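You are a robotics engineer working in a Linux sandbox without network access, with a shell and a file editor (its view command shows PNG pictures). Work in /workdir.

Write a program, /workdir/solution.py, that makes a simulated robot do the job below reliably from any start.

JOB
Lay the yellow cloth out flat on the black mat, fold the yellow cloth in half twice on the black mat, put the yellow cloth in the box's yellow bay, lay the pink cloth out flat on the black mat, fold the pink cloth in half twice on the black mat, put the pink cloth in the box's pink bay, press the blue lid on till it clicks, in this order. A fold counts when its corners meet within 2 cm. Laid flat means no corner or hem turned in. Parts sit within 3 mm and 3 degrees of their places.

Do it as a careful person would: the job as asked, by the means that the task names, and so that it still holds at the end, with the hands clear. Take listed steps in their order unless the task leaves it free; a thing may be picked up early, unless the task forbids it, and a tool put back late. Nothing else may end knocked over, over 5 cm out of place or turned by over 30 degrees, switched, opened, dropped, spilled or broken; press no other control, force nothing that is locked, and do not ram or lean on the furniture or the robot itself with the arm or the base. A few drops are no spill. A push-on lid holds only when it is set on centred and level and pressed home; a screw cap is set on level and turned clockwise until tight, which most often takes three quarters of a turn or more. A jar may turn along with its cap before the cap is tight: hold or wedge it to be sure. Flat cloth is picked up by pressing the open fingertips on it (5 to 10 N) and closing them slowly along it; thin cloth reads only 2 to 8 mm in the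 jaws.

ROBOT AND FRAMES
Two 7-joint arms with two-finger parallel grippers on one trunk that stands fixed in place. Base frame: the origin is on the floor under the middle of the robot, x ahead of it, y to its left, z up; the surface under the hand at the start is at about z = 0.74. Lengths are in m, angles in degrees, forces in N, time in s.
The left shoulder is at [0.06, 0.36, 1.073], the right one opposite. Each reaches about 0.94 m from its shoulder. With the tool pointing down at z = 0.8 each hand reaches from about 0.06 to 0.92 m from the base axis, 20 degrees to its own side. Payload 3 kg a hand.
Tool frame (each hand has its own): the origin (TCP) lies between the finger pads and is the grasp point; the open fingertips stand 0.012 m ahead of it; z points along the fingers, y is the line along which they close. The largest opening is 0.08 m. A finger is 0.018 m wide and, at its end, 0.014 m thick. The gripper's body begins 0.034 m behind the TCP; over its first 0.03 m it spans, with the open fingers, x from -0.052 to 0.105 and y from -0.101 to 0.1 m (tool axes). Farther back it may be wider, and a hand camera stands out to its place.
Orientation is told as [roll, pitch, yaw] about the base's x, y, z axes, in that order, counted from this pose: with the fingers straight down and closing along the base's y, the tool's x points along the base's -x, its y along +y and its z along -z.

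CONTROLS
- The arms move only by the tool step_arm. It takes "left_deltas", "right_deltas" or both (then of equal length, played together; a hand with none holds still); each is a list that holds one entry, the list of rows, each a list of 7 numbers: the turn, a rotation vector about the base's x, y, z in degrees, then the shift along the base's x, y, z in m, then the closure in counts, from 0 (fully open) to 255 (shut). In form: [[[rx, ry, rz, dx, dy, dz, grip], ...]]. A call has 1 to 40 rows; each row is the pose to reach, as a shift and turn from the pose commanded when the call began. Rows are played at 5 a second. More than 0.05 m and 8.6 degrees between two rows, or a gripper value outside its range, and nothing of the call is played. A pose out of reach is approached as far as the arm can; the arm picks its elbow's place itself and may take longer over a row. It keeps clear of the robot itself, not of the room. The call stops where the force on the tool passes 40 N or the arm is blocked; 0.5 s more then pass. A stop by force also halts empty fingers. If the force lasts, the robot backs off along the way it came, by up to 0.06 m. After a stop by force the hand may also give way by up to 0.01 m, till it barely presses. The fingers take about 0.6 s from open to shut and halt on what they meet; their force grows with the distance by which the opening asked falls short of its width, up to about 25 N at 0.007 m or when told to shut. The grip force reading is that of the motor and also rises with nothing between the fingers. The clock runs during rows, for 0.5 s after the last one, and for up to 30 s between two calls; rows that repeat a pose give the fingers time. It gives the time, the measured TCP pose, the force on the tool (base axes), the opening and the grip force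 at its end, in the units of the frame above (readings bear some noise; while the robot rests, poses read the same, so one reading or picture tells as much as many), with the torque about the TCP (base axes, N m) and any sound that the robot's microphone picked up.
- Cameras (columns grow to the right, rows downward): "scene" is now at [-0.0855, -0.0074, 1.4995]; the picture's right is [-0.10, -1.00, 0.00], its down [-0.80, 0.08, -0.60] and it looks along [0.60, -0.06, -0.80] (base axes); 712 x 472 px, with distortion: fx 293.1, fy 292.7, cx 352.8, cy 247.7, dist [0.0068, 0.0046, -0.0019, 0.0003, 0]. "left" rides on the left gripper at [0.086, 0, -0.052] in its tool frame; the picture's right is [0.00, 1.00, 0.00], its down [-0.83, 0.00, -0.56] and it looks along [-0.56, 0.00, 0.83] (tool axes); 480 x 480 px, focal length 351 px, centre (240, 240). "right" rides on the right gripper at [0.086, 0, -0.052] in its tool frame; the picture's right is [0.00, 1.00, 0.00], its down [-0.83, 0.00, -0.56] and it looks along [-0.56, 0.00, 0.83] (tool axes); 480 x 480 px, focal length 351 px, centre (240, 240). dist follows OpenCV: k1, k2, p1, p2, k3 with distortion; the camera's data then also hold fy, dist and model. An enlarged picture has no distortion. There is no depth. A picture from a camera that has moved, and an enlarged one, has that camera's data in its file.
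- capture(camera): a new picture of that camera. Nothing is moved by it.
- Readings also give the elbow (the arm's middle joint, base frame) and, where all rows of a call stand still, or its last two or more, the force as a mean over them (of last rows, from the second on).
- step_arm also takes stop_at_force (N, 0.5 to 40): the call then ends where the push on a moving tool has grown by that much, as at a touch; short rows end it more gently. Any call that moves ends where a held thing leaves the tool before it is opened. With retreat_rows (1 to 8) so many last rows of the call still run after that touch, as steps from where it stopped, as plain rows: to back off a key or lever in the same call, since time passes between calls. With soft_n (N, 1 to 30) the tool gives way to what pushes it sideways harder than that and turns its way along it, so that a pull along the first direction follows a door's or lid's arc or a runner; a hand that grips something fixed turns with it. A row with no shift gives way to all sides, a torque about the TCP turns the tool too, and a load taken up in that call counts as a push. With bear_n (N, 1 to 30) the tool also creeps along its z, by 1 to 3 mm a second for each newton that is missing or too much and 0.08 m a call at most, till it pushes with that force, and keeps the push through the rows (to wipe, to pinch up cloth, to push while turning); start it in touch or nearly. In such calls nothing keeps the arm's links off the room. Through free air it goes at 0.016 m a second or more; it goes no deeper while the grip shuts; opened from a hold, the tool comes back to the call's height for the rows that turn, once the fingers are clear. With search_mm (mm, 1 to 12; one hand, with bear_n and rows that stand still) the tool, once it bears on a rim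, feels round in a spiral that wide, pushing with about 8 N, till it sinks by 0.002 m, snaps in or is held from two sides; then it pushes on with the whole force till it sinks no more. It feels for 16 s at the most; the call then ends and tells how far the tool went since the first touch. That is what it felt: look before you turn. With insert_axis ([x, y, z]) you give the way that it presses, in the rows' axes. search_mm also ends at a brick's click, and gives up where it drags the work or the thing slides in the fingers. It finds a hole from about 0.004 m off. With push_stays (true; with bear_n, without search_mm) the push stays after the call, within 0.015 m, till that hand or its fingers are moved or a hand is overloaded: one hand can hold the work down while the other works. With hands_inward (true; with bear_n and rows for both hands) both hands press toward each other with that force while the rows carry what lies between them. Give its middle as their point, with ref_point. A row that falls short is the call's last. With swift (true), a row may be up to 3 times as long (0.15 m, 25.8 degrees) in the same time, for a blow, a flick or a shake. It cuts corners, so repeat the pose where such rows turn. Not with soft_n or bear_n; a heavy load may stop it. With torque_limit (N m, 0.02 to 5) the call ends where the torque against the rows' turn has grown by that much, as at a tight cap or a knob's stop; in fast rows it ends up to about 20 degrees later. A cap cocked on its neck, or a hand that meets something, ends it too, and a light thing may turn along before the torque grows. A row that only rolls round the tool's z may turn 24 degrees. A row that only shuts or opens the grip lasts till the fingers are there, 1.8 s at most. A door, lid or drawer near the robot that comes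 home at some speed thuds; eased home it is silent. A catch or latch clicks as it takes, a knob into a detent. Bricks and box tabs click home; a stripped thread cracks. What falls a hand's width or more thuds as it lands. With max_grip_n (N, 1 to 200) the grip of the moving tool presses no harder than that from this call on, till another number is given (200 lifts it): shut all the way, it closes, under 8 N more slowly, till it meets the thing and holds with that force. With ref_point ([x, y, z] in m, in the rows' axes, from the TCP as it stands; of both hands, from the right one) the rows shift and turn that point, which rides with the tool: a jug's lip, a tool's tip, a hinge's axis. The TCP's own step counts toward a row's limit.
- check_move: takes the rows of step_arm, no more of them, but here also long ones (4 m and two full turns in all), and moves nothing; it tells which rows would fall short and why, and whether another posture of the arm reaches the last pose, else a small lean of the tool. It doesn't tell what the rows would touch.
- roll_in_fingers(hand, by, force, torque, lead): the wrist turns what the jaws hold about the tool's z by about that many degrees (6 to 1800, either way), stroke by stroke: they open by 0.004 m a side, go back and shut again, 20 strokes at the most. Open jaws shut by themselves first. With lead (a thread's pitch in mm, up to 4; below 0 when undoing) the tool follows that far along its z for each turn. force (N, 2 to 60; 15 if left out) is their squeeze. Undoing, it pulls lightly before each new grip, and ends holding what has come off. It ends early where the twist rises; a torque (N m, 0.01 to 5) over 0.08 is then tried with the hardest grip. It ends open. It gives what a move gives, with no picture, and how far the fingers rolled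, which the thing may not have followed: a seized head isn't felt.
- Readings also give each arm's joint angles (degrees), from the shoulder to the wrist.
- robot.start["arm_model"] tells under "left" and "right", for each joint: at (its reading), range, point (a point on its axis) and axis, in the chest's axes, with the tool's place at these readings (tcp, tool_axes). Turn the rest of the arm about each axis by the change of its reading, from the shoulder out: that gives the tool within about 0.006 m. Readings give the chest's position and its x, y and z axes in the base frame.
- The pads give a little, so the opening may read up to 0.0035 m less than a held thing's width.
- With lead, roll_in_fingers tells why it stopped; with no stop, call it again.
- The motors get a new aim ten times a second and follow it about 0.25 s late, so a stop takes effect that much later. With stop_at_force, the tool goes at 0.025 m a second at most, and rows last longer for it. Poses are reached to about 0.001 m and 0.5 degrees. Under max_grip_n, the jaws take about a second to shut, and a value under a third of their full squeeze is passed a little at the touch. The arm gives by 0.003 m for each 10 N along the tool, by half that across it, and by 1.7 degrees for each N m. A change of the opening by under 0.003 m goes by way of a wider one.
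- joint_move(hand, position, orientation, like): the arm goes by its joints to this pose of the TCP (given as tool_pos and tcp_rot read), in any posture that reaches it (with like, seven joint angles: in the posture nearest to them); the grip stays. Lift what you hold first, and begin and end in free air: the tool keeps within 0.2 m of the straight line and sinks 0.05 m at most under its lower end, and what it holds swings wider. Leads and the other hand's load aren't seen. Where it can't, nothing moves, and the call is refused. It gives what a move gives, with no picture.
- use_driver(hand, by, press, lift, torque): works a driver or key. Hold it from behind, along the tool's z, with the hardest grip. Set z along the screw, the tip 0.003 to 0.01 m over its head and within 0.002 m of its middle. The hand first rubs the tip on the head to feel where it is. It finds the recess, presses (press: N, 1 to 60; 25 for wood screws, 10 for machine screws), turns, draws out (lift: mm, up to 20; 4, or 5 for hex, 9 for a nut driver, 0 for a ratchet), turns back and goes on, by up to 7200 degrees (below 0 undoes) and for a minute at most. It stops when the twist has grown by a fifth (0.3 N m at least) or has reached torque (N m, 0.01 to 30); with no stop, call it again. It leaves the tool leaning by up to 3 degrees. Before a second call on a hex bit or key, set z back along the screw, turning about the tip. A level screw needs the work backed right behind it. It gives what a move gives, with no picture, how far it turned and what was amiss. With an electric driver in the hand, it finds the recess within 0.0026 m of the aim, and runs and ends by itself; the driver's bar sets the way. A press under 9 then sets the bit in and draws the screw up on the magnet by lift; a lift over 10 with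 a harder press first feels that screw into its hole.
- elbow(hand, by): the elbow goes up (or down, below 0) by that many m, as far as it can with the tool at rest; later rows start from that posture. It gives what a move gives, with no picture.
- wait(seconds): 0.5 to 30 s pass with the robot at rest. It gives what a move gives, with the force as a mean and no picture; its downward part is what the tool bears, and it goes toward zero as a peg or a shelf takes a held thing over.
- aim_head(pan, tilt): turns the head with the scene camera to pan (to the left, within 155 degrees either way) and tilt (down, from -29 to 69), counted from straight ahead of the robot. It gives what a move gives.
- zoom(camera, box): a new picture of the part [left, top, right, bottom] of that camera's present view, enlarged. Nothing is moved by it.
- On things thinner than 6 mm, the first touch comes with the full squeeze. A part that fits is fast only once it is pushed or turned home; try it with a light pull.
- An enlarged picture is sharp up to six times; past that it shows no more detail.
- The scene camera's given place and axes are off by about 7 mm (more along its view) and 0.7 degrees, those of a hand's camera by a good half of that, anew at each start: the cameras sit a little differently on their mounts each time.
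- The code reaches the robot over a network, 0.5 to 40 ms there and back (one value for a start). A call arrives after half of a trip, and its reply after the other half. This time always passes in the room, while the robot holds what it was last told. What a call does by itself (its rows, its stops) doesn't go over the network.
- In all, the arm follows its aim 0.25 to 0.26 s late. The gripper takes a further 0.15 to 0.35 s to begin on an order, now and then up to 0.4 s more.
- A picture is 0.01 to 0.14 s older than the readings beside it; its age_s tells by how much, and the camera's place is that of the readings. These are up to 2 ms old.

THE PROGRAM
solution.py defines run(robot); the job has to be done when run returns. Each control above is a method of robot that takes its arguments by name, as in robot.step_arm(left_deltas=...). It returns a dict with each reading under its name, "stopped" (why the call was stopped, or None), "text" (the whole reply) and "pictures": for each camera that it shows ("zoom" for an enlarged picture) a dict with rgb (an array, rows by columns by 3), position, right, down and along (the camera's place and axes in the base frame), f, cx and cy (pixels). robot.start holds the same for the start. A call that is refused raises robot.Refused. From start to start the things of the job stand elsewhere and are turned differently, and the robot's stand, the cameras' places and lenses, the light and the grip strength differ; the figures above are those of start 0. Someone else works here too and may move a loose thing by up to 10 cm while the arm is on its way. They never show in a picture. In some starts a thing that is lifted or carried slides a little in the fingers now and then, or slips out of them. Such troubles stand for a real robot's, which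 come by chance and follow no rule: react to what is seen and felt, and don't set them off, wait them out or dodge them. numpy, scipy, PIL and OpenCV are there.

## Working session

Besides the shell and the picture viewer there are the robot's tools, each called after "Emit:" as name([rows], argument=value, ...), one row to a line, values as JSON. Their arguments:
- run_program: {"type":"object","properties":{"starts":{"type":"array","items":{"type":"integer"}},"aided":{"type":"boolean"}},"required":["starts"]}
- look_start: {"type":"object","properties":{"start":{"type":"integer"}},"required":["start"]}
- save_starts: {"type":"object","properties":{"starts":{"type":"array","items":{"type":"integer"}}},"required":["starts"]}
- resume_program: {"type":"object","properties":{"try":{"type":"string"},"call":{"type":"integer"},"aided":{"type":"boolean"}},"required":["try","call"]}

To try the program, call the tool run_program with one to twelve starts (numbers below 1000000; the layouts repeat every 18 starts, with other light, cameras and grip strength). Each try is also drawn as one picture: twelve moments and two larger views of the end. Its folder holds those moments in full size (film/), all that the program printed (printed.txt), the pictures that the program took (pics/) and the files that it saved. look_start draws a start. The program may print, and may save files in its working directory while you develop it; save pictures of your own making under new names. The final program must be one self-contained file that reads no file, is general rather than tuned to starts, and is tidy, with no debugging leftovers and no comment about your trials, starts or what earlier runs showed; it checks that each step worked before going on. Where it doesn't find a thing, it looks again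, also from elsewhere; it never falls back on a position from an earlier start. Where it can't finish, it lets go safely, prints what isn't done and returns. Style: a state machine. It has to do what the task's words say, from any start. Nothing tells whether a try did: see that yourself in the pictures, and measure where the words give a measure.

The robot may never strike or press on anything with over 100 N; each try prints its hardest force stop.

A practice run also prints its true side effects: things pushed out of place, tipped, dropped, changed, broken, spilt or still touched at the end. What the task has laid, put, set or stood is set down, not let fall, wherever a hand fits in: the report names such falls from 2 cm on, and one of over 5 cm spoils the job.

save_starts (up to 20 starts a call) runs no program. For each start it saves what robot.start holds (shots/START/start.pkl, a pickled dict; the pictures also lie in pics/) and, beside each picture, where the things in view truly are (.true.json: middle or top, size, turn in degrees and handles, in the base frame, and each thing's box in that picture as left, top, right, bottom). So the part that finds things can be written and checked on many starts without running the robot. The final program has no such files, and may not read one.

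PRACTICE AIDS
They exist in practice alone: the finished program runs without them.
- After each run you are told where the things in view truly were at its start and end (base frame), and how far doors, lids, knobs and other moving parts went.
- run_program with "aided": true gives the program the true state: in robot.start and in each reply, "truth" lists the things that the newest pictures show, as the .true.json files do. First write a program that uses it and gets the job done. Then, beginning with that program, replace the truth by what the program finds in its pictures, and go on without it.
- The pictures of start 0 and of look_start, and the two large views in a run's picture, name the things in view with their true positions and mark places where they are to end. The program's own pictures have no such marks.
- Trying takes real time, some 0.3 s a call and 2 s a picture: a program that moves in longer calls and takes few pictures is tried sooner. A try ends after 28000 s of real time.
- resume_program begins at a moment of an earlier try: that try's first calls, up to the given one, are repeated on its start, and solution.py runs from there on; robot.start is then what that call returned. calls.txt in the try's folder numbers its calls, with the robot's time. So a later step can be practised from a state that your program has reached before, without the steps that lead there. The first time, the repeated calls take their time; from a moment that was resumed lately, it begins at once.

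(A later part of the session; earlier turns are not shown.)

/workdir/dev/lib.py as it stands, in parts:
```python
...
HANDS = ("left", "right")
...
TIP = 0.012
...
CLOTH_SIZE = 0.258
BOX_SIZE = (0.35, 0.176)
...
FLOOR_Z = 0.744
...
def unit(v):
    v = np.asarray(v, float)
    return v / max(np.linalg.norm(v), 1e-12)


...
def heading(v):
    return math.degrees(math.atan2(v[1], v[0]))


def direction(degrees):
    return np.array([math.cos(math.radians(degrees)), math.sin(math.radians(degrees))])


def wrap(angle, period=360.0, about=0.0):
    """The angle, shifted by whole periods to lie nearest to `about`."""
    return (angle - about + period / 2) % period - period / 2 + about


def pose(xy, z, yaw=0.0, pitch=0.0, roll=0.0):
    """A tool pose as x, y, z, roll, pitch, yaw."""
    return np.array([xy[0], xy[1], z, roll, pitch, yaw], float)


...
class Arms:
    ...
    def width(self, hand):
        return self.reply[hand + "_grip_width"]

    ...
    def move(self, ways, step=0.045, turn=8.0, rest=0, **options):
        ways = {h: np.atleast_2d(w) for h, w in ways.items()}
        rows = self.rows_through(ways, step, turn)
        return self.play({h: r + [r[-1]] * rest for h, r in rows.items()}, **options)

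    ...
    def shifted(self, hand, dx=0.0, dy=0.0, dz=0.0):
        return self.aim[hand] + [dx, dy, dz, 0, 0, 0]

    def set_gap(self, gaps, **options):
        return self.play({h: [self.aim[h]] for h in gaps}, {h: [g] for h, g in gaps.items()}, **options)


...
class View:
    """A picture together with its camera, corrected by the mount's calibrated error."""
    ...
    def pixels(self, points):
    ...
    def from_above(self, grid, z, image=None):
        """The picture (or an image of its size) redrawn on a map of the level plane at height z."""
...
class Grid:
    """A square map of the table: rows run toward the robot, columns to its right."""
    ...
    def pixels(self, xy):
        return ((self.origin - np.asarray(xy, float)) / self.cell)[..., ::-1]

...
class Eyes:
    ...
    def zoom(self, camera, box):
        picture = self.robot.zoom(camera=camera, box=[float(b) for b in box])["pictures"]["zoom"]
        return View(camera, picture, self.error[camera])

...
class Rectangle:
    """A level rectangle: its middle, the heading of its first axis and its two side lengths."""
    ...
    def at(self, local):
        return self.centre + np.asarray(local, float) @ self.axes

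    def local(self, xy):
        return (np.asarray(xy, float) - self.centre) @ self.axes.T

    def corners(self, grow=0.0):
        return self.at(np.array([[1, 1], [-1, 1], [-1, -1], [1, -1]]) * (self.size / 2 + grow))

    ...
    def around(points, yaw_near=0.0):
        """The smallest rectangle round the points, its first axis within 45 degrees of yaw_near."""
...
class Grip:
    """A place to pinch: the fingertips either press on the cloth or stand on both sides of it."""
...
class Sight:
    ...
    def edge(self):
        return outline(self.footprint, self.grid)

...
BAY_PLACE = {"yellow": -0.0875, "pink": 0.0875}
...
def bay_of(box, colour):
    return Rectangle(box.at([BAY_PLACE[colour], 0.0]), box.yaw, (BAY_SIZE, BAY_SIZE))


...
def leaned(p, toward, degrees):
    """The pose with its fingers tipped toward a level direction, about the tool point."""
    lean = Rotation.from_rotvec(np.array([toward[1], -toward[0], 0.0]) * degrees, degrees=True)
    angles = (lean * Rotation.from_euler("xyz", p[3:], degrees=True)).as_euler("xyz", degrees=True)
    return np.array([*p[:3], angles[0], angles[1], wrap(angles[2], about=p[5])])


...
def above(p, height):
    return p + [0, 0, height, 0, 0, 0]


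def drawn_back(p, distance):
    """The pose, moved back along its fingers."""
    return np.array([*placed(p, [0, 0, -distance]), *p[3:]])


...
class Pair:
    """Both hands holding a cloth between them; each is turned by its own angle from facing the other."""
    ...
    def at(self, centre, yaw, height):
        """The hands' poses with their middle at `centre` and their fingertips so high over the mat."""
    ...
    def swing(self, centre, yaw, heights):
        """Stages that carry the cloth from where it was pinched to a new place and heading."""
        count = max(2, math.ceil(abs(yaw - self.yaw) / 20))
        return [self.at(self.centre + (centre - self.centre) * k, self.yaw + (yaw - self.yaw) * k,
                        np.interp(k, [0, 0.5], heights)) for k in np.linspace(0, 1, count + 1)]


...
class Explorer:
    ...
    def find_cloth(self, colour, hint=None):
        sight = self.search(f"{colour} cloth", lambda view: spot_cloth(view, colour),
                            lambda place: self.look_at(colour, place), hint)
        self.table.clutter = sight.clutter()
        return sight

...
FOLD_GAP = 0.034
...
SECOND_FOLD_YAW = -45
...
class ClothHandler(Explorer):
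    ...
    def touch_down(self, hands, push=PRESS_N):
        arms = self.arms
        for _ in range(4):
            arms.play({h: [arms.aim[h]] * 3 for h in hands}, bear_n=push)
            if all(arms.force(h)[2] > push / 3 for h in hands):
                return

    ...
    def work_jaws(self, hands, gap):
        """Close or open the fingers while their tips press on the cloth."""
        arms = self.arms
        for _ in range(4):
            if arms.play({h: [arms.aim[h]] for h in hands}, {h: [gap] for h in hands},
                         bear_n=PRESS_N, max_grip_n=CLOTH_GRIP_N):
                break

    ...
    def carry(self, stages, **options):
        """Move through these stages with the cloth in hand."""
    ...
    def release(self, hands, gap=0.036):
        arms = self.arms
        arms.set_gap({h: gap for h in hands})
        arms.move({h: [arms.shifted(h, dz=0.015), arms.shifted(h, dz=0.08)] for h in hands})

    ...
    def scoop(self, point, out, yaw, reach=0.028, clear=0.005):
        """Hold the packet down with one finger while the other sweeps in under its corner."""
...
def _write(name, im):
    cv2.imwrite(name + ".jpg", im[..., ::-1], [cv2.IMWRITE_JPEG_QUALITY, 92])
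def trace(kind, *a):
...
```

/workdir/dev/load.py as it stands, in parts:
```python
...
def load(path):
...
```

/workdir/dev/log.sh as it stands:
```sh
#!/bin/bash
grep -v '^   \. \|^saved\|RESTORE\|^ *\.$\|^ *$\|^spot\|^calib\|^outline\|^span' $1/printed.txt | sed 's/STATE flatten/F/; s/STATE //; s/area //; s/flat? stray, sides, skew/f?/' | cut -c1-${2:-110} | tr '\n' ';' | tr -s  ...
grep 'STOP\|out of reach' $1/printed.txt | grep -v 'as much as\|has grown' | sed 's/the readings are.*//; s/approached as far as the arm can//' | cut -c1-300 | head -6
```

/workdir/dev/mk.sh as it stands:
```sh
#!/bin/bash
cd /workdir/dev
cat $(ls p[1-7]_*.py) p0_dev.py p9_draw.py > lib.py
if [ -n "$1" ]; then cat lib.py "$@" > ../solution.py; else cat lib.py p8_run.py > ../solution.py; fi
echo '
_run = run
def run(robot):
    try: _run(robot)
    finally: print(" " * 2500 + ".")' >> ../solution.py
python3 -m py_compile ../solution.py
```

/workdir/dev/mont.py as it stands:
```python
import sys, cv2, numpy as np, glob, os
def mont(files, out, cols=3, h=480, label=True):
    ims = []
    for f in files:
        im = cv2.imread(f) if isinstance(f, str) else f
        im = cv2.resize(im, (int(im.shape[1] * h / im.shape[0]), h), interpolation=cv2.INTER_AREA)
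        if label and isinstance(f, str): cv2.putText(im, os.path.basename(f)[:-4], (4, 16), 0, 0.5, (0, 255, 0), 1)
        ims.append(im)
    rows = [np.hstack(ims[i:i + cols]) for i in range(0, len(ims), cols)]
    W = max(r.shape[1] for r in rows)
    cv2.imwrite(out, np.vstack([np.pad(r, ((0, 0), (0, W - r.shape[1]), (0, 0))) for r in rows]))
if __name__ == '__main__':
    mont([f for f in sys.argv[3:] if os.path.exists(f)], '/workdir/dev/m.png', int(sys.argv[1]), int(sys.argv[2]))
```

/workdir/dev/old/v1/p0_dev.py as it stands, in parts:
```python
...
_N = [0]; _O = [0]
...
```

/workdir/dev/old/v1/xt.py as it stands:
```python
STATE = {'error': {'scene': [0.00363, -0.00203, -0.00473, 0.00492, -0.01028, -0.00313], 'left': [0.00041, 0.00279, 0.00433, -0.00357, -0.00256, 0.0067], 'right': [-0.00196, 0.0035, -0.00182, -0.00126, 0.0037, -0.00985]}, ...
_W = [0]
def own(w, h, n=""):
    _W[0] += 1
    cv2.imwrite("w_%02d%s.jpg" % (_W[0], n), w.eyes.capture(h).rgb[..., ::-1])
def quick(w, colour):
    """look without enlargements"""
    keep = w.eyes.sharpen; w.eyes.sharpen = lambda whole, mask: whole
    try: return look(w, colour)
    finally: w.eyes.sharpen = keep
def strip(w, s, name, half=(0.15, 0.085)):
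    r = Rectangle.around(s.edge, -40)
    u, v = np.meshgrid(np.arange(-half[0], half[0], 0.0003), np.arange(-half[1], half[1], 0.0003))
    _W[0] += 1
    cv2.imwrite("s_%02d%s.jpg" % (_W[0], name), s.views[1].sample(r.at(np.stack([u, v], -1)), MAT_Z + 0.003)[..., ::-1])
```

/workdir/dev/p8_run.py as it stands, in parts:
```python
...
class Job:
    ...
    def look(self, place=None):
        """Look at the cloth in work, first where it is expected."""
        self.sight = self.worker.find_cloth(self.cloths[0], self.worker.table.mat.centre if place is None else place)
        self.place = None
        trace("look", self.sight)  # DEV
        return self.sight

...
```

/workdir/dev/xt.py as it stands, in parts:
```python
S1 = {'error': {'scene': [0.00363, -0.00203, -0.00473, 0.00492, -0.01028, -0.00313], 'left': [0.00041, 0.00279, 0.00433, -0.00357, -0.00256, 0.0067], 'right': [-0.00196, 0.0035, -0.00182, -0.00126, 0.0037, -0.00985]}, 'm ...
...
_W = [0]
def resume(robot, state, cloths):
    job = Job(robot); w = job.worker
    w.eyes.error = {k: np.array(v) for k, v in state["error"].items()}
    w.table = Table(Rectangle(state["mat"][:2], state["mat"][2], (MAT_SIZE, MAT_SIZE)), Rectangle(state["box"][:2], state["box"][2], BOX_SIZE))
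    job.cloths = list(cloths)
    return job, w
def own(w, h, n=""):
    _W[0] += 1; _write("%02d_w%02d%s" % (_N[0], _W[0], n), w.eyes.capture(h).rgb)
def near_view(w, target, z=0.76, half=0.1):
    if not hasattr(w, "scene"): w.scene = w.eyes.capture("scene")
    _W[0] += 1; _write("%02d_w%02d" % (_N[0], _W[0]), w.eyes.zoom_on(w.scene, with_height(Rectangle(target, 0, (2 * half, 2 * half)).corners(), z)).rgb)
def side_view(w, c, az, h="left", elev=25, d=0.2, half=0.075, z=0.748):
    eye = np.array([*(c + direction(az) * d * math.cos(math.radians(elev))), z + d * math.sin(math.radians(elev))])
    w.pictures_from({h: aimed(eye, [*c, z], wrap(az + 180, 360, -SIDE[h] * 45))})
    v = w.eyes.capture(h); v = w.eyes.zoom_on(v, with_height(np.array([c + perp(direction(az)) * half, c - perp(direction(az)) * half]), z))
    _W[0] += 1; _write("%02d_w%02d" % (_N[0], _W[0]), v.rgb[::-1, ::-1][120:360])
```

View /workdir/dev/m.png

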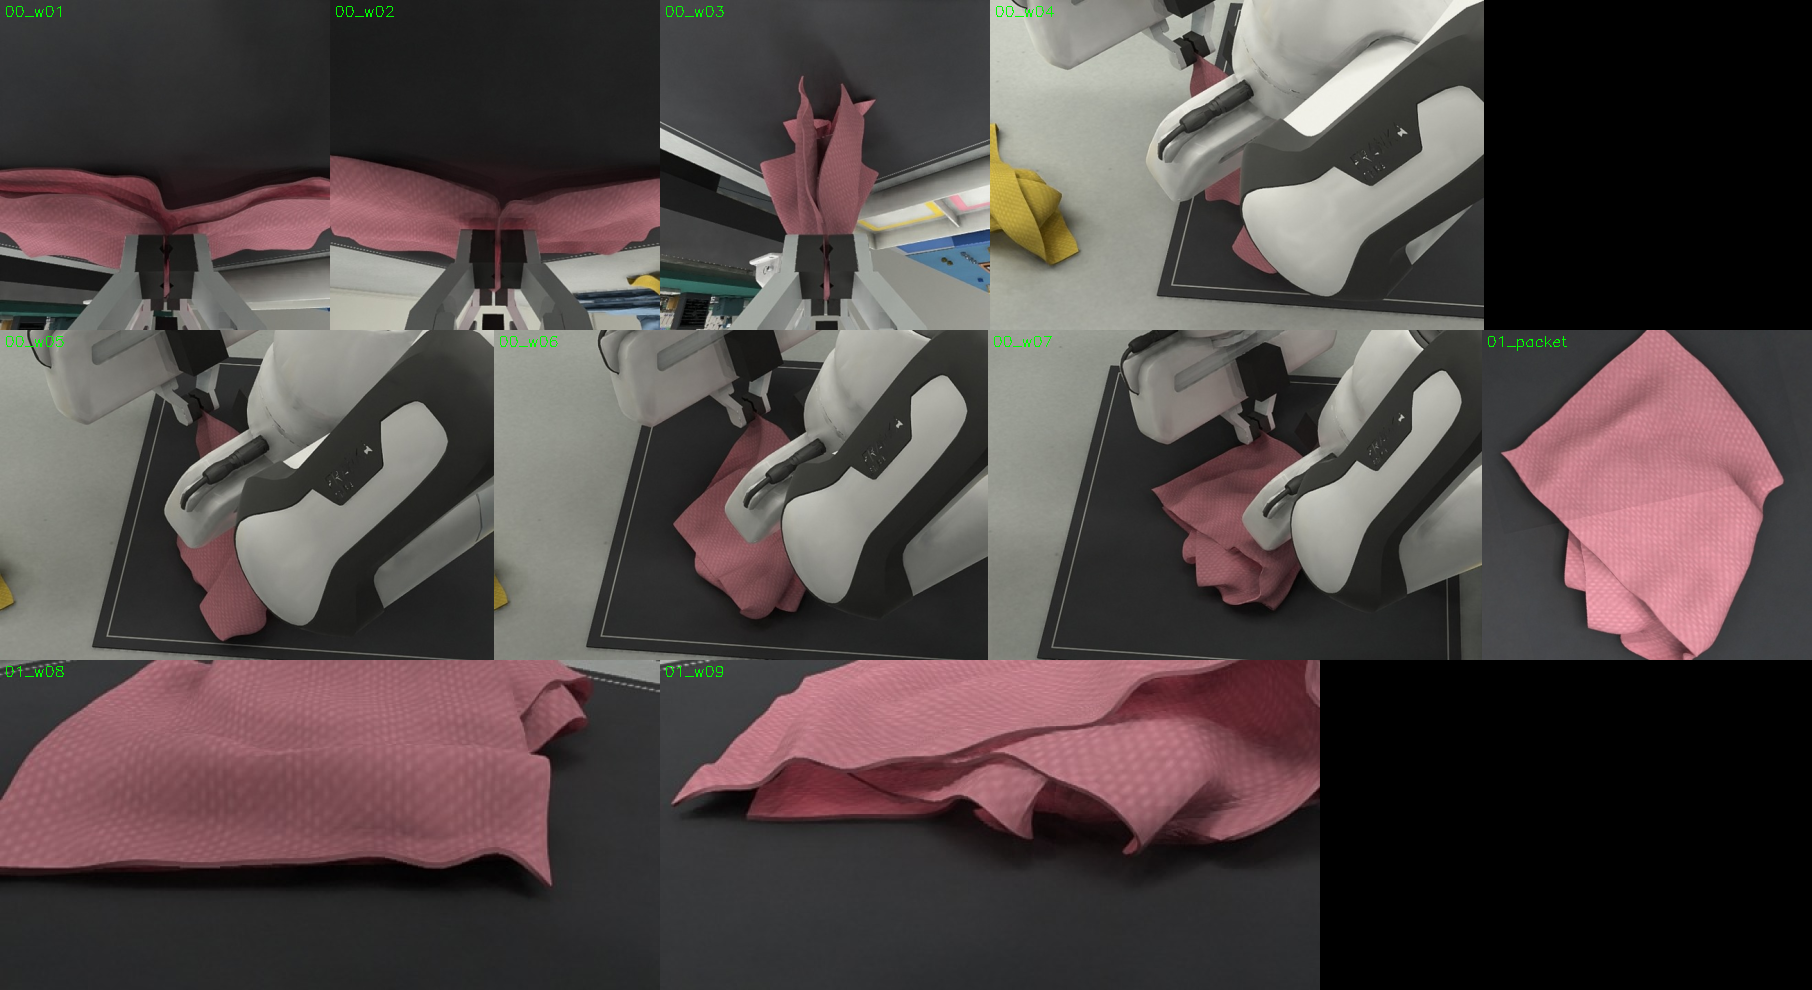

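```bash
cd /workdir/dev; cat >> xt.py <<'E'
def tips_pic(w, n=""):
    _W[0] += 1; _write("%02d_w%02d%s" % (_N[0], _W[0], n), w.eyes.zoom("left", [150, 270, 330, 450]).rgb[:330])
E
grep "^   \. " ../runs/048_start1/printed.txt | tail -12 | head -5 | cut -c1-160
cat > e36.py <<'E'
def run(robot):
    job, w = resume(robot, S1, ["pink"]); arms = w.arms
    for h in HANDS: arms.gap[h] = FOLD_GAP
    tips_pic(w)
    for g in (0.027, 0.02, 0.013, 0.007, 0.0):
        w.work_jaws(HANDS, g); tips_pic(w, "_%d" % (g * 1000)); print([arms.width(h) for h in HANDS])
    base = {h: arms.aim[h].copy() for h in HANDS}
    arms.move({h: drawn_back(base[h], 0.003) for h in HANDS}); arms.set_gap({h: FOLD_GAP for h in HANDS}); tips_pic(w, "_open")
    w.touch_down(HANDS); tips_pic(w, "_down")
    for g in (0.018, 0.0):
        w.work_jaws(HANDS, g); tips_pic(w, "_%d" % (g * 1000)); print([arms.width(h) for h in HANDS])
    arms.move({h: above(arms.aim[h], 0.025) for h in HANDS}); tips_pic(w, "_up"); print([arms.width(h) for h in HANDS])
    pair = Pair({h: Grip(arms.aim[h][:2]) for h in HANDS}, lean=22)
    half = CLOTH_SIZE / 2; yaw = SECOND_FOLD_YAW; forward = direction(yaw); centre = w.table.mat.centre + [0, 0.02]
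    w.carry([pair.at(pair.centre, pair.yaw, half + 0.015)], step=0.03); own(w, "left")
    start = centre - forward * (half / 2 + 0.05)
    w.carry(pair.swing(start, yaw, (half + 0.015,) * 2)[1:], rest=3)
    w.carry([pair.at(centre + forward * (half / 2 - 0.018), yaw, 0.02), pair.at(centre + forward * (half / 2 - 0.006), yaw, 0.008)], step=0.025)
    w.release(HANDS, 0.03)
    s = job.look(); trace("shape", "packet", s)
    r = Rectangle.around(s.edge, SECOND_FOLD_YAW)
    side_view(w, r.at([0, 0.06]), 45); side_view(w, r.at([-0.06, 0]), 135)
E
./mk.sh p8_run.py xt.py e36.py
```

```text
   . t=331.1 r45 L [0.563, 0.106, 0.831] [0, 21, -129] F[0, 0, 0] w0.0335 g0 R [0.451, -0.479, 1.081] [0, 0, 0] F[0, 0, 0] w0.0340 g0 {'max_grip_n': 200} 
   . t=333.8 r46 L [0.574, 0.117, 0.83] [0, -22, -130] F[0, 0, 0] w0.0335 g0 R [0.505, 0.037, 0.831] [0, -22, 50] F[0, 0, 0] w0.0340 g0 {'swift': True} 
   . t=335.1 r47 L [0.574, 0.12, 0.758] [0, -22, -130] F[1, 2, 4] w0.0337 g0 R [0.505, 0.036, 0.761] [0, -22, 50] F[0, 0, 1] w0.0340 g0  
   . t=336.2 r50 L [0.574, 0.12, 0.758] [0, -22, -130] F[-1, 2, 6] w0.0338 g0 R [0.506, 0.036, 0.759] [0, -22, 50] F[-1, 0, 2] w0.0340 g0 {'bear_n': 5} 
   . t=340.1 r59 L [0.574, 0.119, 0.758] [0, -22, -130] F[-1, 1, 5] w0.0032 g11 R [0.507, 0.037, 0.758] [0, -22, 50] F[1, -1, 8] w0.0025 g11 {'bear_n': 5, 'max_
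```

Emit:
resume_program(try="048_start1", call=299)

```text
start 1: the program ran to its end; ended at 382 s after 43 calls; force stops 0; side effects: none; picture: runs/050_start1/film.png
truly, at the start (base frame, m): yellow cloth middle [0.449, 0.402, 0.761]; black mat top [0.545, 0.07, 0.742], turned -90.0 degrees; box's yellow bay top [0.467, -0.205, 0.744], turned -90.0 degrees; pink cloth middle [0.72, 0.404, 0.755]; box's pink bay top [0.642, -0.205, 0.744], turned -90.0 degrees; blue lid middle [0.555, -0.412, 0.757], turned -93.0 degrees; grey wipe box middle [0.555, -0.205, 0.76], turned -90.0 degrees; folded work t-shirt middle [0.575, 0.728, 0.769], turned -89.0 degrees; folded work t-shirt middle [0.571, 0.718, 0.749], turned -91.0 degrees
truly, at the end (base frame, m): yellow cloth middle [0.449, 0.402, 0.761]; black mat top [0.545, 0.07, 0.742], turned -90.0 degrees; box's yellow bay top [0.467, -0.205, 0.744], turned -90.0 degrees; pink cloth middle [0.55, 0.086, 0.754]; box's pink bay top [0.642, -0.205, 0.744], turned -90.0 degrees; blue lid middle [0.555, -0.412, 0.757], turned -93.0 degrees; ring nut middle [0.49, -0.625, 0.744], turned -90.0 degrees; yellow knob middle [0.565, -0.615, 0.749], turned -160.0 degrees; thumb nut middle [0.425, -0.66, 0.746], turned -90.0 degrees; ring nut middle [0.49, -0.672, 0.744], turned -90.0 degrees; blue knob middle [0.565, -0.667, 0.749], turned -110.0 degrees; thumb nut middle [0.425, -0.72, 0.746], turned -90.0 degrees; ring nut middle [0.49, -0.719, 0.744], turned -90.0 degrees; grey wipe box middle [0.555, -0.205, 0.76], turned -90.0 degrees; red knob middle [0.565, -0.719, 0.749], turned -50.0 degrees; ring nut middle [0.49, -0.766, 0.744], turned -90.0 degrees
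                                                                                                                                                                                                                                                                                                                                                                                                                                                                                                                                                                                                                                                                                                                                                                                                                                                                                                                                                                                                                                                                                                                                                                                                                                                                                                                                                                                                                                                                                                                                                                                                                                                                                                                                                                                                                                                                                                                                                                                                                                                                                                                                                                                                                                                                                                                                                                                                                                                                                                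                                                                                                  .
```

```bash
cd /workdir/dev; d=$(ls -d ../runs/* | tail -1); ./log.sh $d; python3 mont.py 5 250 $d/*.jpg
```

```text
[0.0265, 0.0274];[0.0206, 0.0199];[0.0122, 0.0127];[0.0058, 0.0068];[0.0034, 0.0022];[0.0182, 0.0178];[0.0022, 0.0031];[0.0035, 0.0024]; 0.0150 [0.1309 0.1279] yaw -44 fill 0.895 at [0.547 0.088];

   . t=342.7 r53 L [0.574, 0.12, 0.758] [0, -22, -130] F[0, 0, 2] w0.0123 g0 R [0.508, 0.036, 0.759] [0, -22, 50] F[-1, 0, 1] w0.0146 g2 {'bear_n': 5, 'max_grip_n': 9} STOP:stopped in row 1 (left hand): the held thing left the tool; the commanded pose is now the measured one
   . t=343.8 r55 L [0.574, 0.12, 0.759] [0, -22, -130] F[-1, 1, 1] w0.0123 g0 R [0.508, 0.036, 0.759] [0, -22, 50] F[0, 1, 1] w0.0127 g0 {'bear_n': 5, 'max_grip_n': 9} STOP:stopped in row 1 (right hand): the held thing left the tool; the commanded pose is now the measured one
```

View /workdir/dev/m.png

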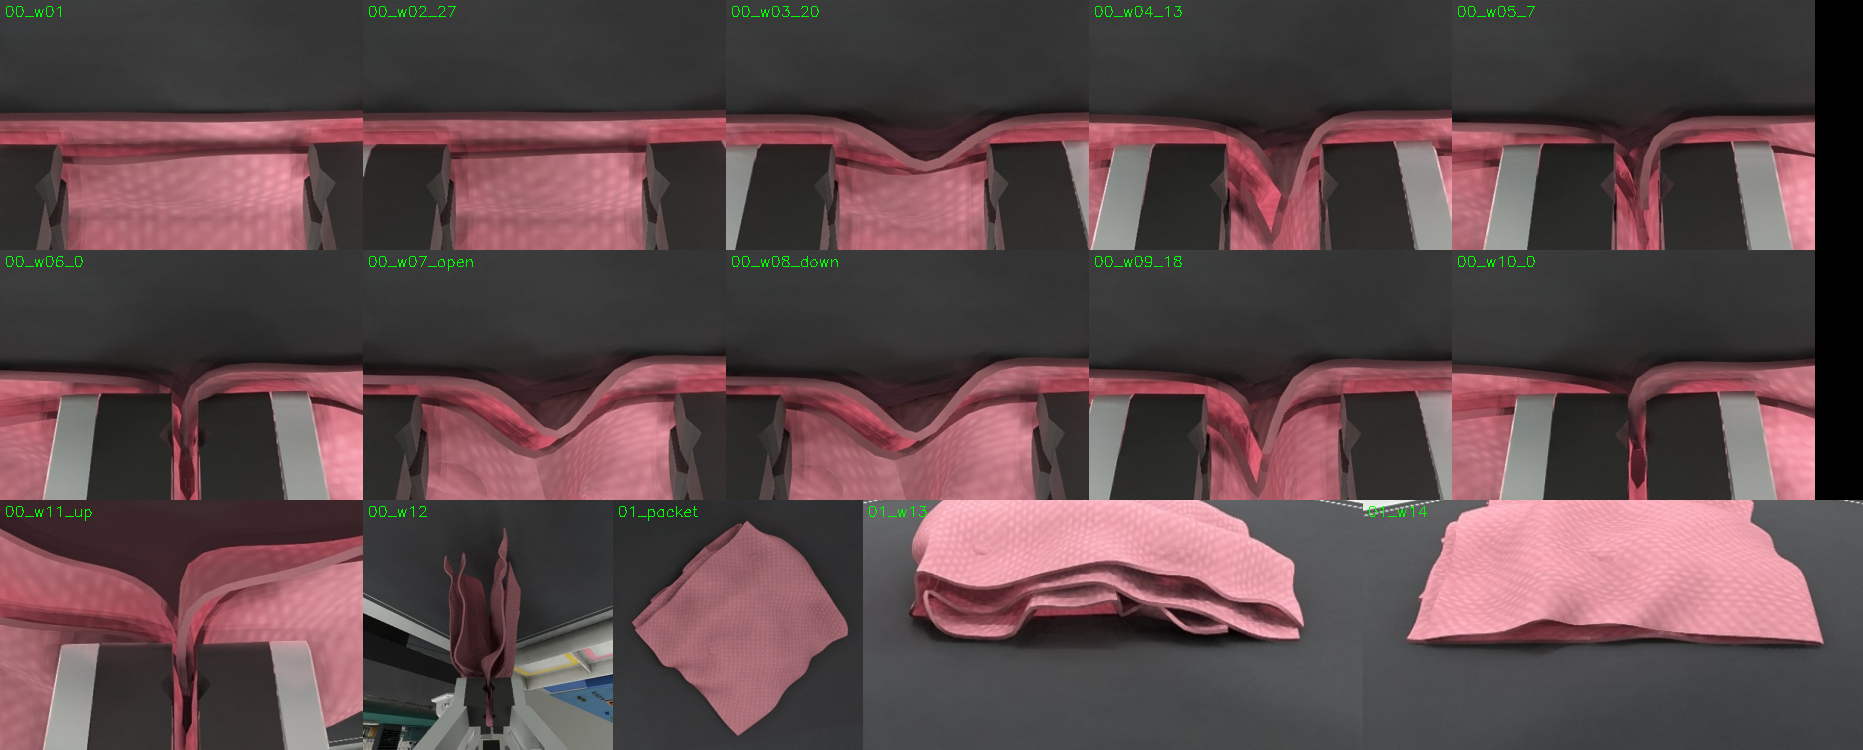

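```bash
cd /workdir/dev; cat >> xt.py <<'E'
def land(w, job, lean=22, back=0.10, tilt=0, views=True):
    arms = w.arms
    pair = Pair({h: Grip(arms.aim[h][:2]) for h in HANDS}, lean=lean)
    half = CLOTH_SIZE / 2; yaw = SECOND_FOLD_YAW; forward = direction(yaw); centre = w.table.mat.centre + [0.01, 0.0]
    w.carry([pair.at(pair.centre, pair.yaw, half + 0.015)], step=0.03); own(w, "left"); print("hang", [arms.width(h) for h in HANDS])
    start = centre - forward * (half / 2 + back)
    w.carry(pair.swing(start, yaw, (half + 0.015,) * 2)[1:], rest=3)
    w.carry([{h: leaned(p, -forward, tilt) for h, p in pair.at(centre + forward * (half / 2 - a), yaw, z).items()} for a, z in ((0.055, 0.03), (0.02, 0.018), (0.006, 0.008))], step=0.025)
    own(w, "left")
    arms.set_gap({h: 0.03 for h in HANDS}); own(w, "left")
    arms.move({h: [arms.shifted(h, *(forward * 0.012), 0.012), arms.shifted(h, *(forward * 0.02), 0.08)] for h in HANDS})
    s = job.look(); trace("shape", "packet", s); print("call", w.arms.reply["time_s"])
    r = Rectangle.around(s.edge, SECOND_FOLD_YAW)
    if views: side_view(w, r.at([0, 0.06]), 45)
E
cat > e37.py <<'E'
def run(robot):
    job, w = resume(robot, S1, ["pink"]); arms = w.arms
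    for h in HANDS: arms.gap[h] = FOLD_GAP
    w.work_jaws(HANDS, 0.01)
    arms.move({h: drawn_back(arms.aim[h], 0.003) for h in HANDS}); arms.set_gap({h: FOLD_GAP for h in HANDS})
    w.touch_down(HANDS); tips_pic(w, "_down")
    w.work_jaws(HANDS, 0.0); tips_pic(w); print([arms.width(h) for h in HANDS])
    land(w, job)
E
./mk.sh p8_run.py xt.py e37.py; sed -i 's/print(" " \* 2500 + ".")/print("\\n" * 3 + " " * 2500 + ".")/' mk.sh
```

```text
(no output)
```

Emit:
resume_program(try="048_start1", call=299)

```text
start 1: the program ran to its end; ended at 364 s after 25 calls; force stops 0; side effects: none; picture: runs/051_start1/film.png
truly, at the start (base frame, m): yellow cloth middle [0.449, 0.402, 0.761]; black mat top [0.545, 0.07, 0.742], turned -90.0 degrees; box's yellow bay top [0.467, -0.205, 0.744], turned -90.0 degrees; pink cloth middle [0.72, 0.404, 0.755]; box's pink bay top [0.642, -0.205, 0.744], turned -90.0 degrees; blue lid middle [0.555, -0.412, 0.757], turned -93.0 degrees; grey wipe box middle [0.555, -0.205, 0.76], turned -90.0 degrees; folded work t-shirt middle [0.575, 0.728, 0.769], turned -89.0 degrees; folded work t-shirt middle [0.571, 0.718, 0.749], turned -91.0 degrees
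truly, at the end (base frame, m): yellow cloth middle [0.449, 0.402, 0.761]; black mat top [0.545, 0.07, 0.742], turned -90.0 degrees; box's yellow bay top [0.467, -0.205, 0.744], turned -90.0 degrees; pink cloth middle [0.555, 0.067, 0.751]; box's pink bay top [0.642, -0.205, 0.744], turned -90.0 degrees; blue lid middle [0.555, -0.412, 0.757], turned -93.0 degrees; ring nut middle [0.49, -0.625, 0.744], turned -90.0 degrees; yellow knob middle [0.565, -0.615, 0.749], turned -160.0 degrees; thumb nut middle [0.425, -0.66, 0.746], turned -90.0 degrees; ring nut middle [0.49, -0.672, 0.744], turned -90.0 degrees; grey wipe box middle [0.555, -0.205, 0.76], turned -90.0 degrees; blue knob middle [0.565, -0.667, 0.749], turned -110.0 degrees; thumb nut middle [0.425, -0.72, 0.746], turned -90.0 degrees; ring nut middle [0.49, -0.719, 0.744], turned -90.0 degrees; red knob middle [0.565, -0.719, 0.749], turned -50.0 degrees; ring nut middle [0.49, -0.766, 0.744], turned -90.0 degrees
                                                                                                                                                                                                                                                                                                                                                                                                                                                                                                                                                                                                                                                                                                                                                                                                                                                                                                                                                                                                                                                                                                                                                                                                                                                                                                                                                                                                                                                            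                                                                                                                                                                                                                                                                                                                                                                                                                                                                                                                                                                                                                                                                                                                                                                                                                                                                                                                                                                                                                                                                                                                                      .
```

```bash
cd /workdir/dev; d=$(ls -d ../runs/* | tail -1); ./log.sh $d; python3 mont.py 4 300 $d/*.jpg
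```

```text
[0.0027, 0.0023];hang [0.0026, 0.0023]; 0.0154 [0.1264 0.1317] yaw 42 fill 0.927 at [0.553 0.068];call 358.8;

   . t=338.7 r8 L [0.574, 0.121, 0.758] [0, -22, -130] F[-1, 1, 1] w0.0105 g0 R [0.507, 0.036, 0.759] [0, -22, 50] F[0, 0, 1] w0.0100 g0 {'bear_n': 5, 'max_grip_n': 9} STOP:stopped in row 1 (left hand): the held thing left the tool; the commanded pose is now the measured one
```

View /workdir/dev/m.png

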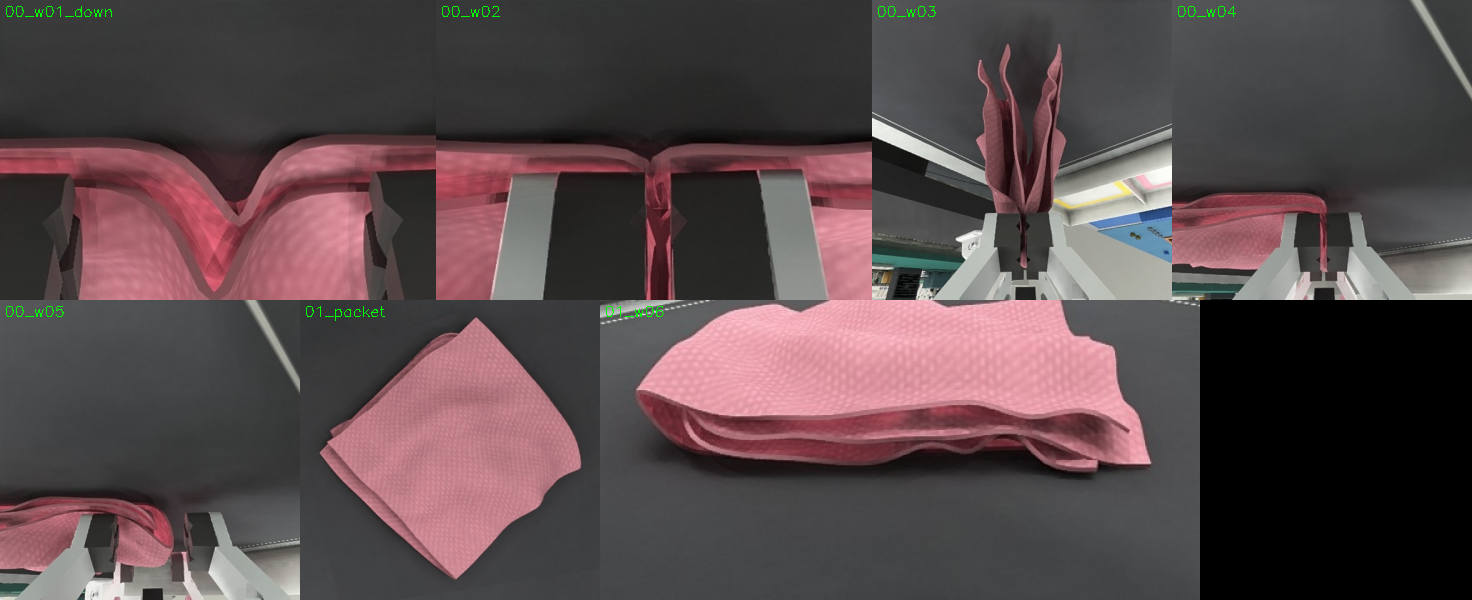

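```bash
cd /workdir/dev; cat > e31.py <<'E'
def stow2(w, sight, colour, path, film=(), reach=0.028, step=0.02):
    arms, box, h = w.arms, w.table.box, "right"
    packet = Rectangle.around(sight.edge, SECOND_FOLD_YAW)
    out = unit(packet.corners()[3] - packet.centre)
    yaw = wrap(heading(out) + 90, 180); w.scoop(sight.edge[np.argmax(sight.edge @ out)], out, yaw, reach=reach); own(w, h)
    sx, sy = np.sign([BAY_PLACE[colour], -box.local(packet.centre)[1]])
    course = unit(np.array([sx, sy]) @ box.axes); aside = unit(np.array([-sx, sy]) @ box.axes)
    bay = bay_of(box, colour).centre
    tail = arms.aim[h][:2] - 0.125 * out
    for k, (a, b, height) in enumerate(path):
        goal = bay + course * a + aside * b
        for q in np.linspace(arms.aim[h][:2], goal, 30): tail = q + 0.125 * unit(tail - q)
        print("model heading", round(heading(goal - tail)))
        w.carry([{h: pose(goal, FLOOR_Z + TIP + height, yaw + wrap(heading(goal - tail) - heading(out)))}], step=step)
        if k in film: near_view(w, goal - course * 0.07, 0.77, 0.12)
    arms.set_gap({h: 0.016})
    arms.move({h: [arms.shifted(h, dz=0.015), arms.shifted(h, dz=0.08)]})
    s = w.find_cloth(sight.colour, bay); trace("shape", "bay", s)
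    trace("corner", w, s, bay - course * 0.075)
E
cat > e32.py <<'E'
PATH = ((-0.2, 0.03, 0.03), (-0.15, 0.04, 0.046), (-0.09, 0.03, 0.046), (-0.03, 0.018, 0.044), (0.02, 0.008, 0.035), (0.055, 0.002, 0.022), (0.082, 0, 0.008))
def run(robot):
    job, w = resume(robot, S1, ["pink"])
    stow2(w, job.look(), "pink", PATH, (1, 2, 3, 4, 5, 6))
E
./mk.sh p8_run.py xt.py e31.py e32.py; tail -n 10 ../runs/051_start1/calls.txt | tr '\n' ';'
```

```text
315 355.4 s step_arm;316 358.8 s step_arm;317 358.8 s capture;318 358.8 s capture;319 359.0 s zoom;320 359.1 s zoom;321 364.4 s step_arm;322 364.4 s capture;323 364.4 s capture;324 364.4 s zoom;
```

Emit:
resume_program(try="051_start1", call=317)

```text
start 1: the program ran to its end; ended at 393 s after 42 calls; force stops 0; side effects: none; picture: runs/052_start1/film.png
truly, at the start (base frame, m): yellow cloth middle [0.449, 0.402, 0.761]; black mat top [0.545, 0.07, 0.742], turned -90.0 degrees; box's yellow bay top [0.467, -0.205, 0.744], turned -90.0 degrees; pink cloth middle [0.72, 0.404, 0.755]; box's pink bay top [0.642, -0.205, 0.744], turned -90.0 degrees; blue lid middle [0.555, -0.412, 0.757], turned -93.0 degrees; grey wipe box middle [0.555, -0.205, 0.76], turned -90.0 degrees; folded work t-shirt middle [0.575, 0.728, 0.769], turned -89.0 degrees; folded work t-shirt middle [0.571, 0.718, 0.749], turned -91.0 degrees
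truly, at the end (base frame, m): yellow cloth middle [0.449, 0.402, 0.761]; black mat top [0.545, 0.07, 0.742], turned -90.0 degrees; box's yellow bay top [0.48, -0.242, 0.744], turned -91.0 degrees; pink cloth middle [0.662, -0.213, 0.752]; box's pink bay top [0.655, -0.245, 0.744], turned -91.0 degrees; blue lid middle [0.556, -0.419, 0.757], turned -91.0 degrees; grey wipe box middle [0.568, -0.244, 0.76], turned -91.0 degrees; folded work t-shirt middle [0.575, 0.728, 0.769], turned -89.0 degrees; folded work t-shirt middle [0.571, 0.718, 0.749], turned -91.0 degrees
                                                                                                                                                                                                                                                                                                                                                                                                                                                                                                                                                                                                                                                                                                                                                                                                                                                                                                                                                                                                                                                                                                                                                                                                                                                                                                                                                                                                                                                                                                                                                                                                                                                                                                                                                                                                                                                                                            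                                                                                                                                                                                                                                                                                                                                                                                                                                                                                                                                                                                                                                                                                                      .
```

```bash
cd /workdir/dev; d=$(ls -d ../runs/* | tail -1); ./log.sh $d; python3 mont.py 4 330 $d/*.jpg
```

```text
 0.0154 [0.1263 0.1319] yaw 42 fill 0.926 at [0.553 0.068];scooped 0.0067;model heading -112;model heading -95;model heading -74;model heading -59;model heading -51;model heading -47;model heading -46;
```

View /workdir/dev/m.png

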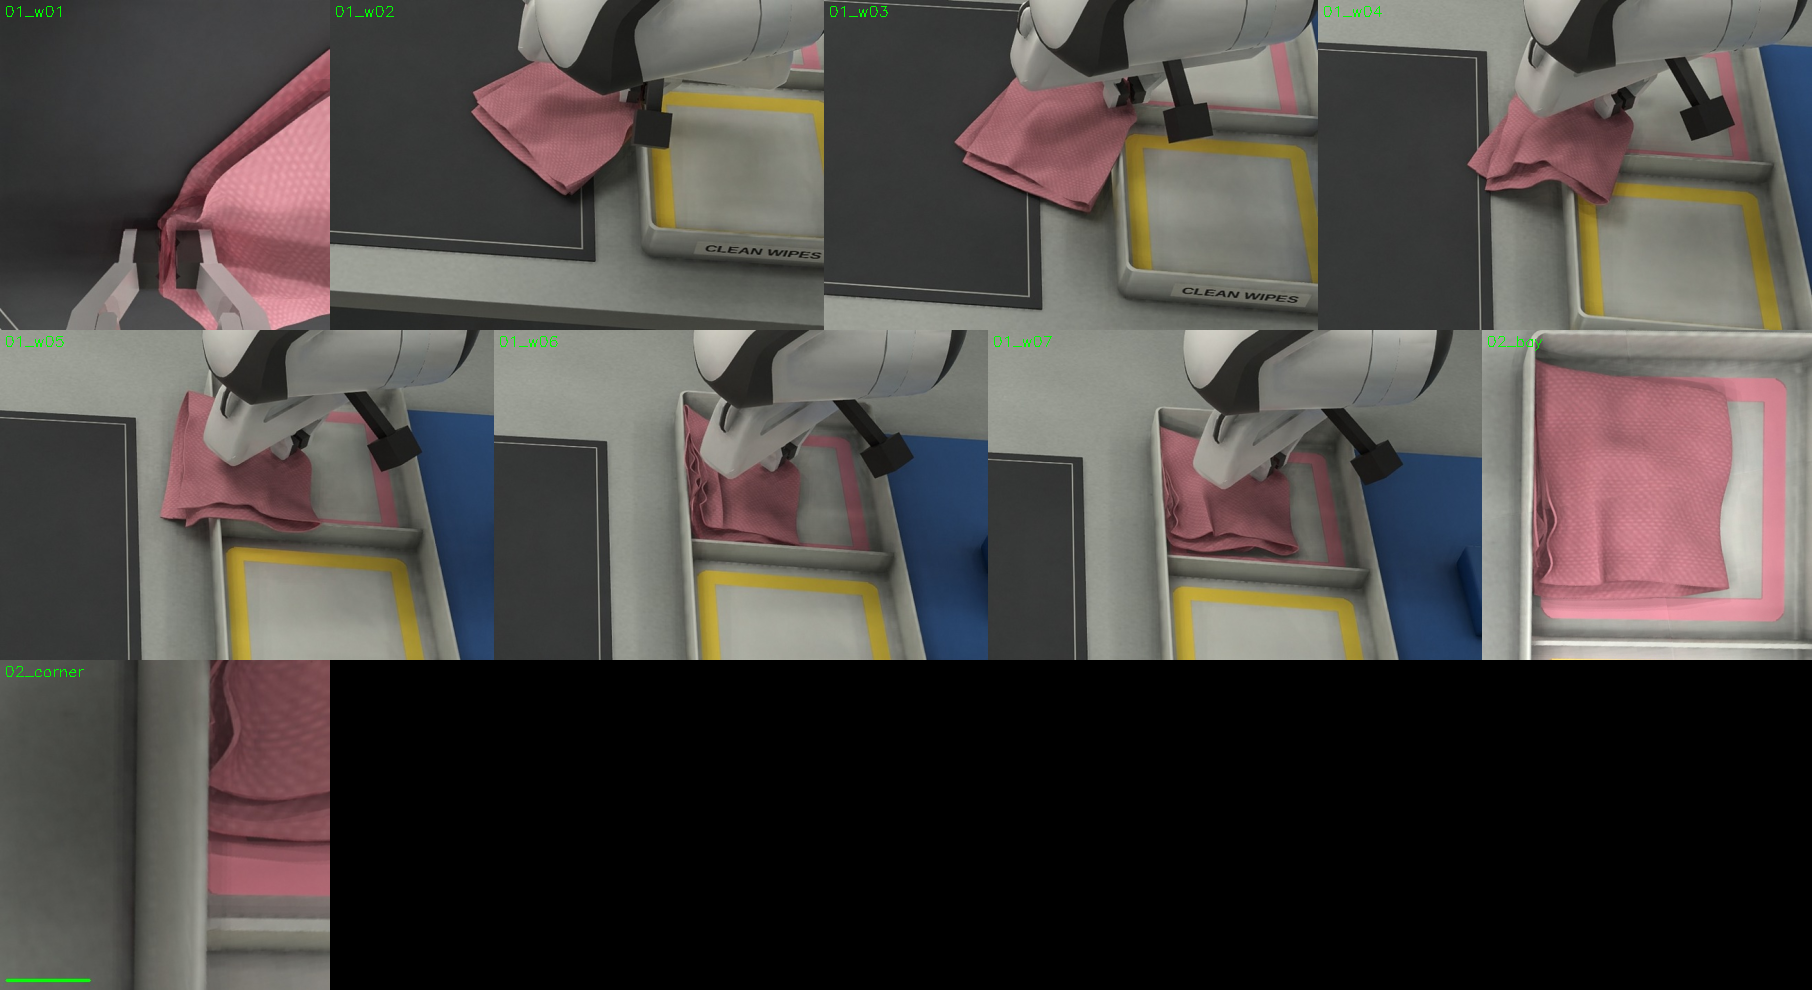

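```bash
cd /workdir/dev; d=../runs/052_start1; grep "^   \. " $d/printed.txt | sed 's/.* R /R /' | cut -c1-100 | head -16; cat > t3.py <<'E'
import json,glob,sys
from lib import *
d=sys.argv[1]
ims=[]
for f in sorted(glob.glob(d+"/pics/*zoom*.json")):
    j=json.load(open(f))
    if abs(j["position"][2]-1.5)>0.03: continue
    j["rgb"]=cv2.imread(f[:-5]+".png")[...,::-1]
    v=View("scene",j,np.array([0.00363, -0.00203, -0.00473, 0.00492, -0.01028, -0.00313]))
    g=Grid((0.53,-0.13),0.13,0.001); im=v.from_above(g,0.78).copy()
    cv2.polylines(im,[g.pixels(Rectangle((0.555,-0.205),0,BOX_SIZE).corners()).astype(np.int32)],True,(0,255,0),1)
    ims.append(im)
cv2.imwrite("m.png",np.hstack(ims)[...,::-1])
E
python3 t3.py $d
```

```text
R [0.566, -0.046, 1.033] [25, 33, 0] F[1, 0, 0] w0.0335 g0 {'max_grip_n': 200} 
R [0.544, -0.006, 0.827] [3, 0, -2] F[1, 1, -1] w0.0335 g0 {'swift': True} 
R [0.545, -0.005, 0.763] [3, 0, -2] F[0, 0, 0] w0.0335 g0  
R [0.545, -0.004, 0.757] [3, 0, -2] F[-1, 0, 3] w0.0335 g0 {'bear_n': 6} 
R [0.548, 0.013, 0.759] [3, 0, -2] F[1, -1, 8] w0.0066 g17 {'bear_n': 6, 'max_grip_n': 18} 
R [0.548, 0.013, 0.759] [3, 0, -2] F[1, -1, 9] w0.0067 g17  
R [0.477, -0.084, 0.782] [0, 0, -21] F[0, 0, -1] w0.0033 g16  
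R [0.506, -0.128, 0.798] [0, 0, -5] F[0, 1, 0] w0.0033 g16  
R [0.556, -0.161, 0.801] [0, 0, 16] F[-1, 6, 5] w0.0048 g21  
R [0.606, -0.197, 0.795] [0, 0, 31] F[0, 1, 1] w0.0035 g16  
R [0.649, -0.226, 0.785] [0, 0, 39] F[0, 0, 0] w0.0035 g16  
R [0.677, -0.246, 0.773] [0, 0, 43] F[0, 0, 0] w0.0035 g16  
R [0.697, -0.262, 0.763] [0, 0, 45] F[-4, 2, 9] w0.0050 g17  
R [0.698, -0.262, 0.766] [0, 0, 45] F[0, -1, 0] w0.0161 g0  
R [0.699, -0.265, 0.838] [0, 0, 44] F[0, 0, -1] w0.0161 g0  
R [0.683, -0.288, 0.989] [20, 36, 0] F[0, 0, 0] w0.0797 g0 {'swift': True} 
```

View /workdir/dev/m.png

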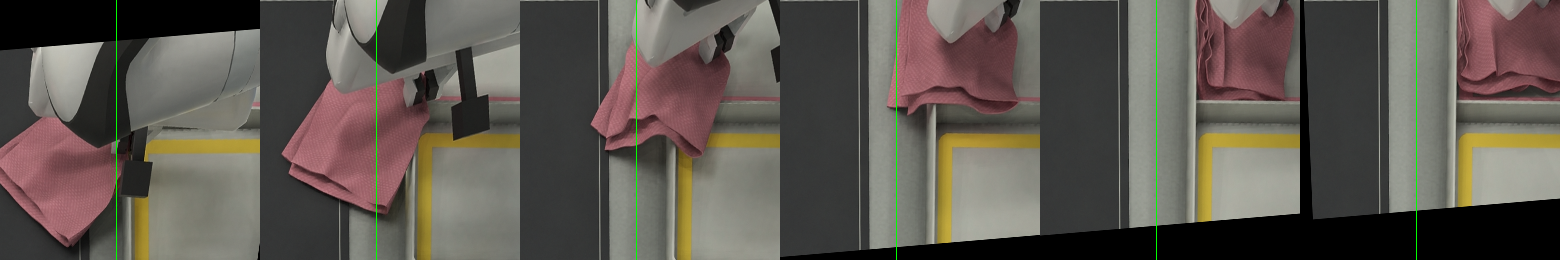

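```bash
cd /workdir/dev; cat > e32.py <<'E'
PATH = ((-0.2, 0.025, 0.05), (-0.15, 0.035, 0.064), (-0.09, 0.025, 0.064), (-0.03, 0.014, 0.054), (0.02, 0.006, 0.038), (0.055, 0.002, 0.024), (0.082, 0, 0.012))
def run(robot):
    job, w = resume(robot, S1, ["pink"])
    stow2(w, job.look(), "pink", PATH, (2, 3, 4, 5, 6))
E
sed -i 's/    trace("corner", w, s, bay - course \* 0.075)/    v = w.pictures_from({h: vantage(h, np.array([*(bay - course * 0.06), 0.95]), [*(bay - course * 0.06), 0.75])})[0]; c = bay - course * 0.07; _write("%02d_corner" % _N[0], w.eyes.zoom_on(v, with_height(Rectangle(c, 0, (0.09, 0.09)).corners(), 0.75)).from_above(Grid(c, 0.045, 0.0002), 0.75))/' e31.py
./mk.sh p8_run.py xt.py e31.py e32.py
```

```text
(no output)
```

Emit:
resume_program(try="051_start1", call=317)

```text
start 1: the program ran to its end; ended at 391 s after 41 calls; force stops 0; side effects: none; picture: runs/053_start1/film.png
truly, at the start (base frame, m): yellow cloth middle [0.449, 0.402, 0.761]; black mat top [0.545, 0.07, 0.742], turned -90.0 degrees; box's yellow bay top [0.467, -0.205, 0.744], turned -90.0 degrees; pink cloth middle [0.72, 0.404, 0.755]; box's pink bay top [0.642, -0.205, 0.744], turned -90.0 degrees; blue lid middle [0.555, -0.412, 0.757], turned -93.0 degrees; grey wipe box middle [0.555, -0.205, 0.76], turned -90.0 degrees; folded work t-shirt middle [0.575, 0.728, 0.769], turned -89.0 degrees; folded work t-shirt middle [0.571, 0.718, 0.749], turned -91.0 degrees
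truly, at the end (base frame, m): yellow cloth middle [0.449, 0.402, 0.761]; black mat top [0.545, 0.07, 0.742], turned -90.0 degrees; box's yellow bay top [0.468, -0.206, 0.744], turned -90.0 degrees; pink cloth middle [0.659, -0.22, 0.75]; box's pink bay top [0.643, -0.207, 0.744], turned -90.0 degrees; blue lid middle [0.555, -0.412, 0.757], turned -93.0 degrees; grey wipe box middle [0.556, -0.206, 0.76], turned -90.0 degrees; folded work t-shirt middle [0.575, 0.728, 0.769], turned -89.0 degrees; folded work t-shirt middle [0.571, 0.718, 0.749], turned -91.0 degrees
                                                                                                                                                                                                                                                                                                                                                                                                                                                                                                                                                                                                                                                                                                                                                                                                                                                                                                                                                                                                                                                                                                                                                                                                                                                                                                                                                                                                                                                                                                                                                                                                                                                                                                                                                                                                                                                                                             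                                                                                                                                                                                                                                                                                                                                                                                                                                                                                                                                                                                                                                                                                                     .
```

```bash
cd /workdir/dev; d=$(ls -d ../runs/* | tail -1); ./log.sh $d; python3 mont.py 4 330 $d/*.jpg
```

```text
 0.0154 [0.1264 0.1317] yaw 42 fill 0.926 at [0.553 0.068];scooped 0.0057;model heading -110;model heading -94;model heading -73;model heading -59;model heading -51;model heading -48;model heading -47;
```

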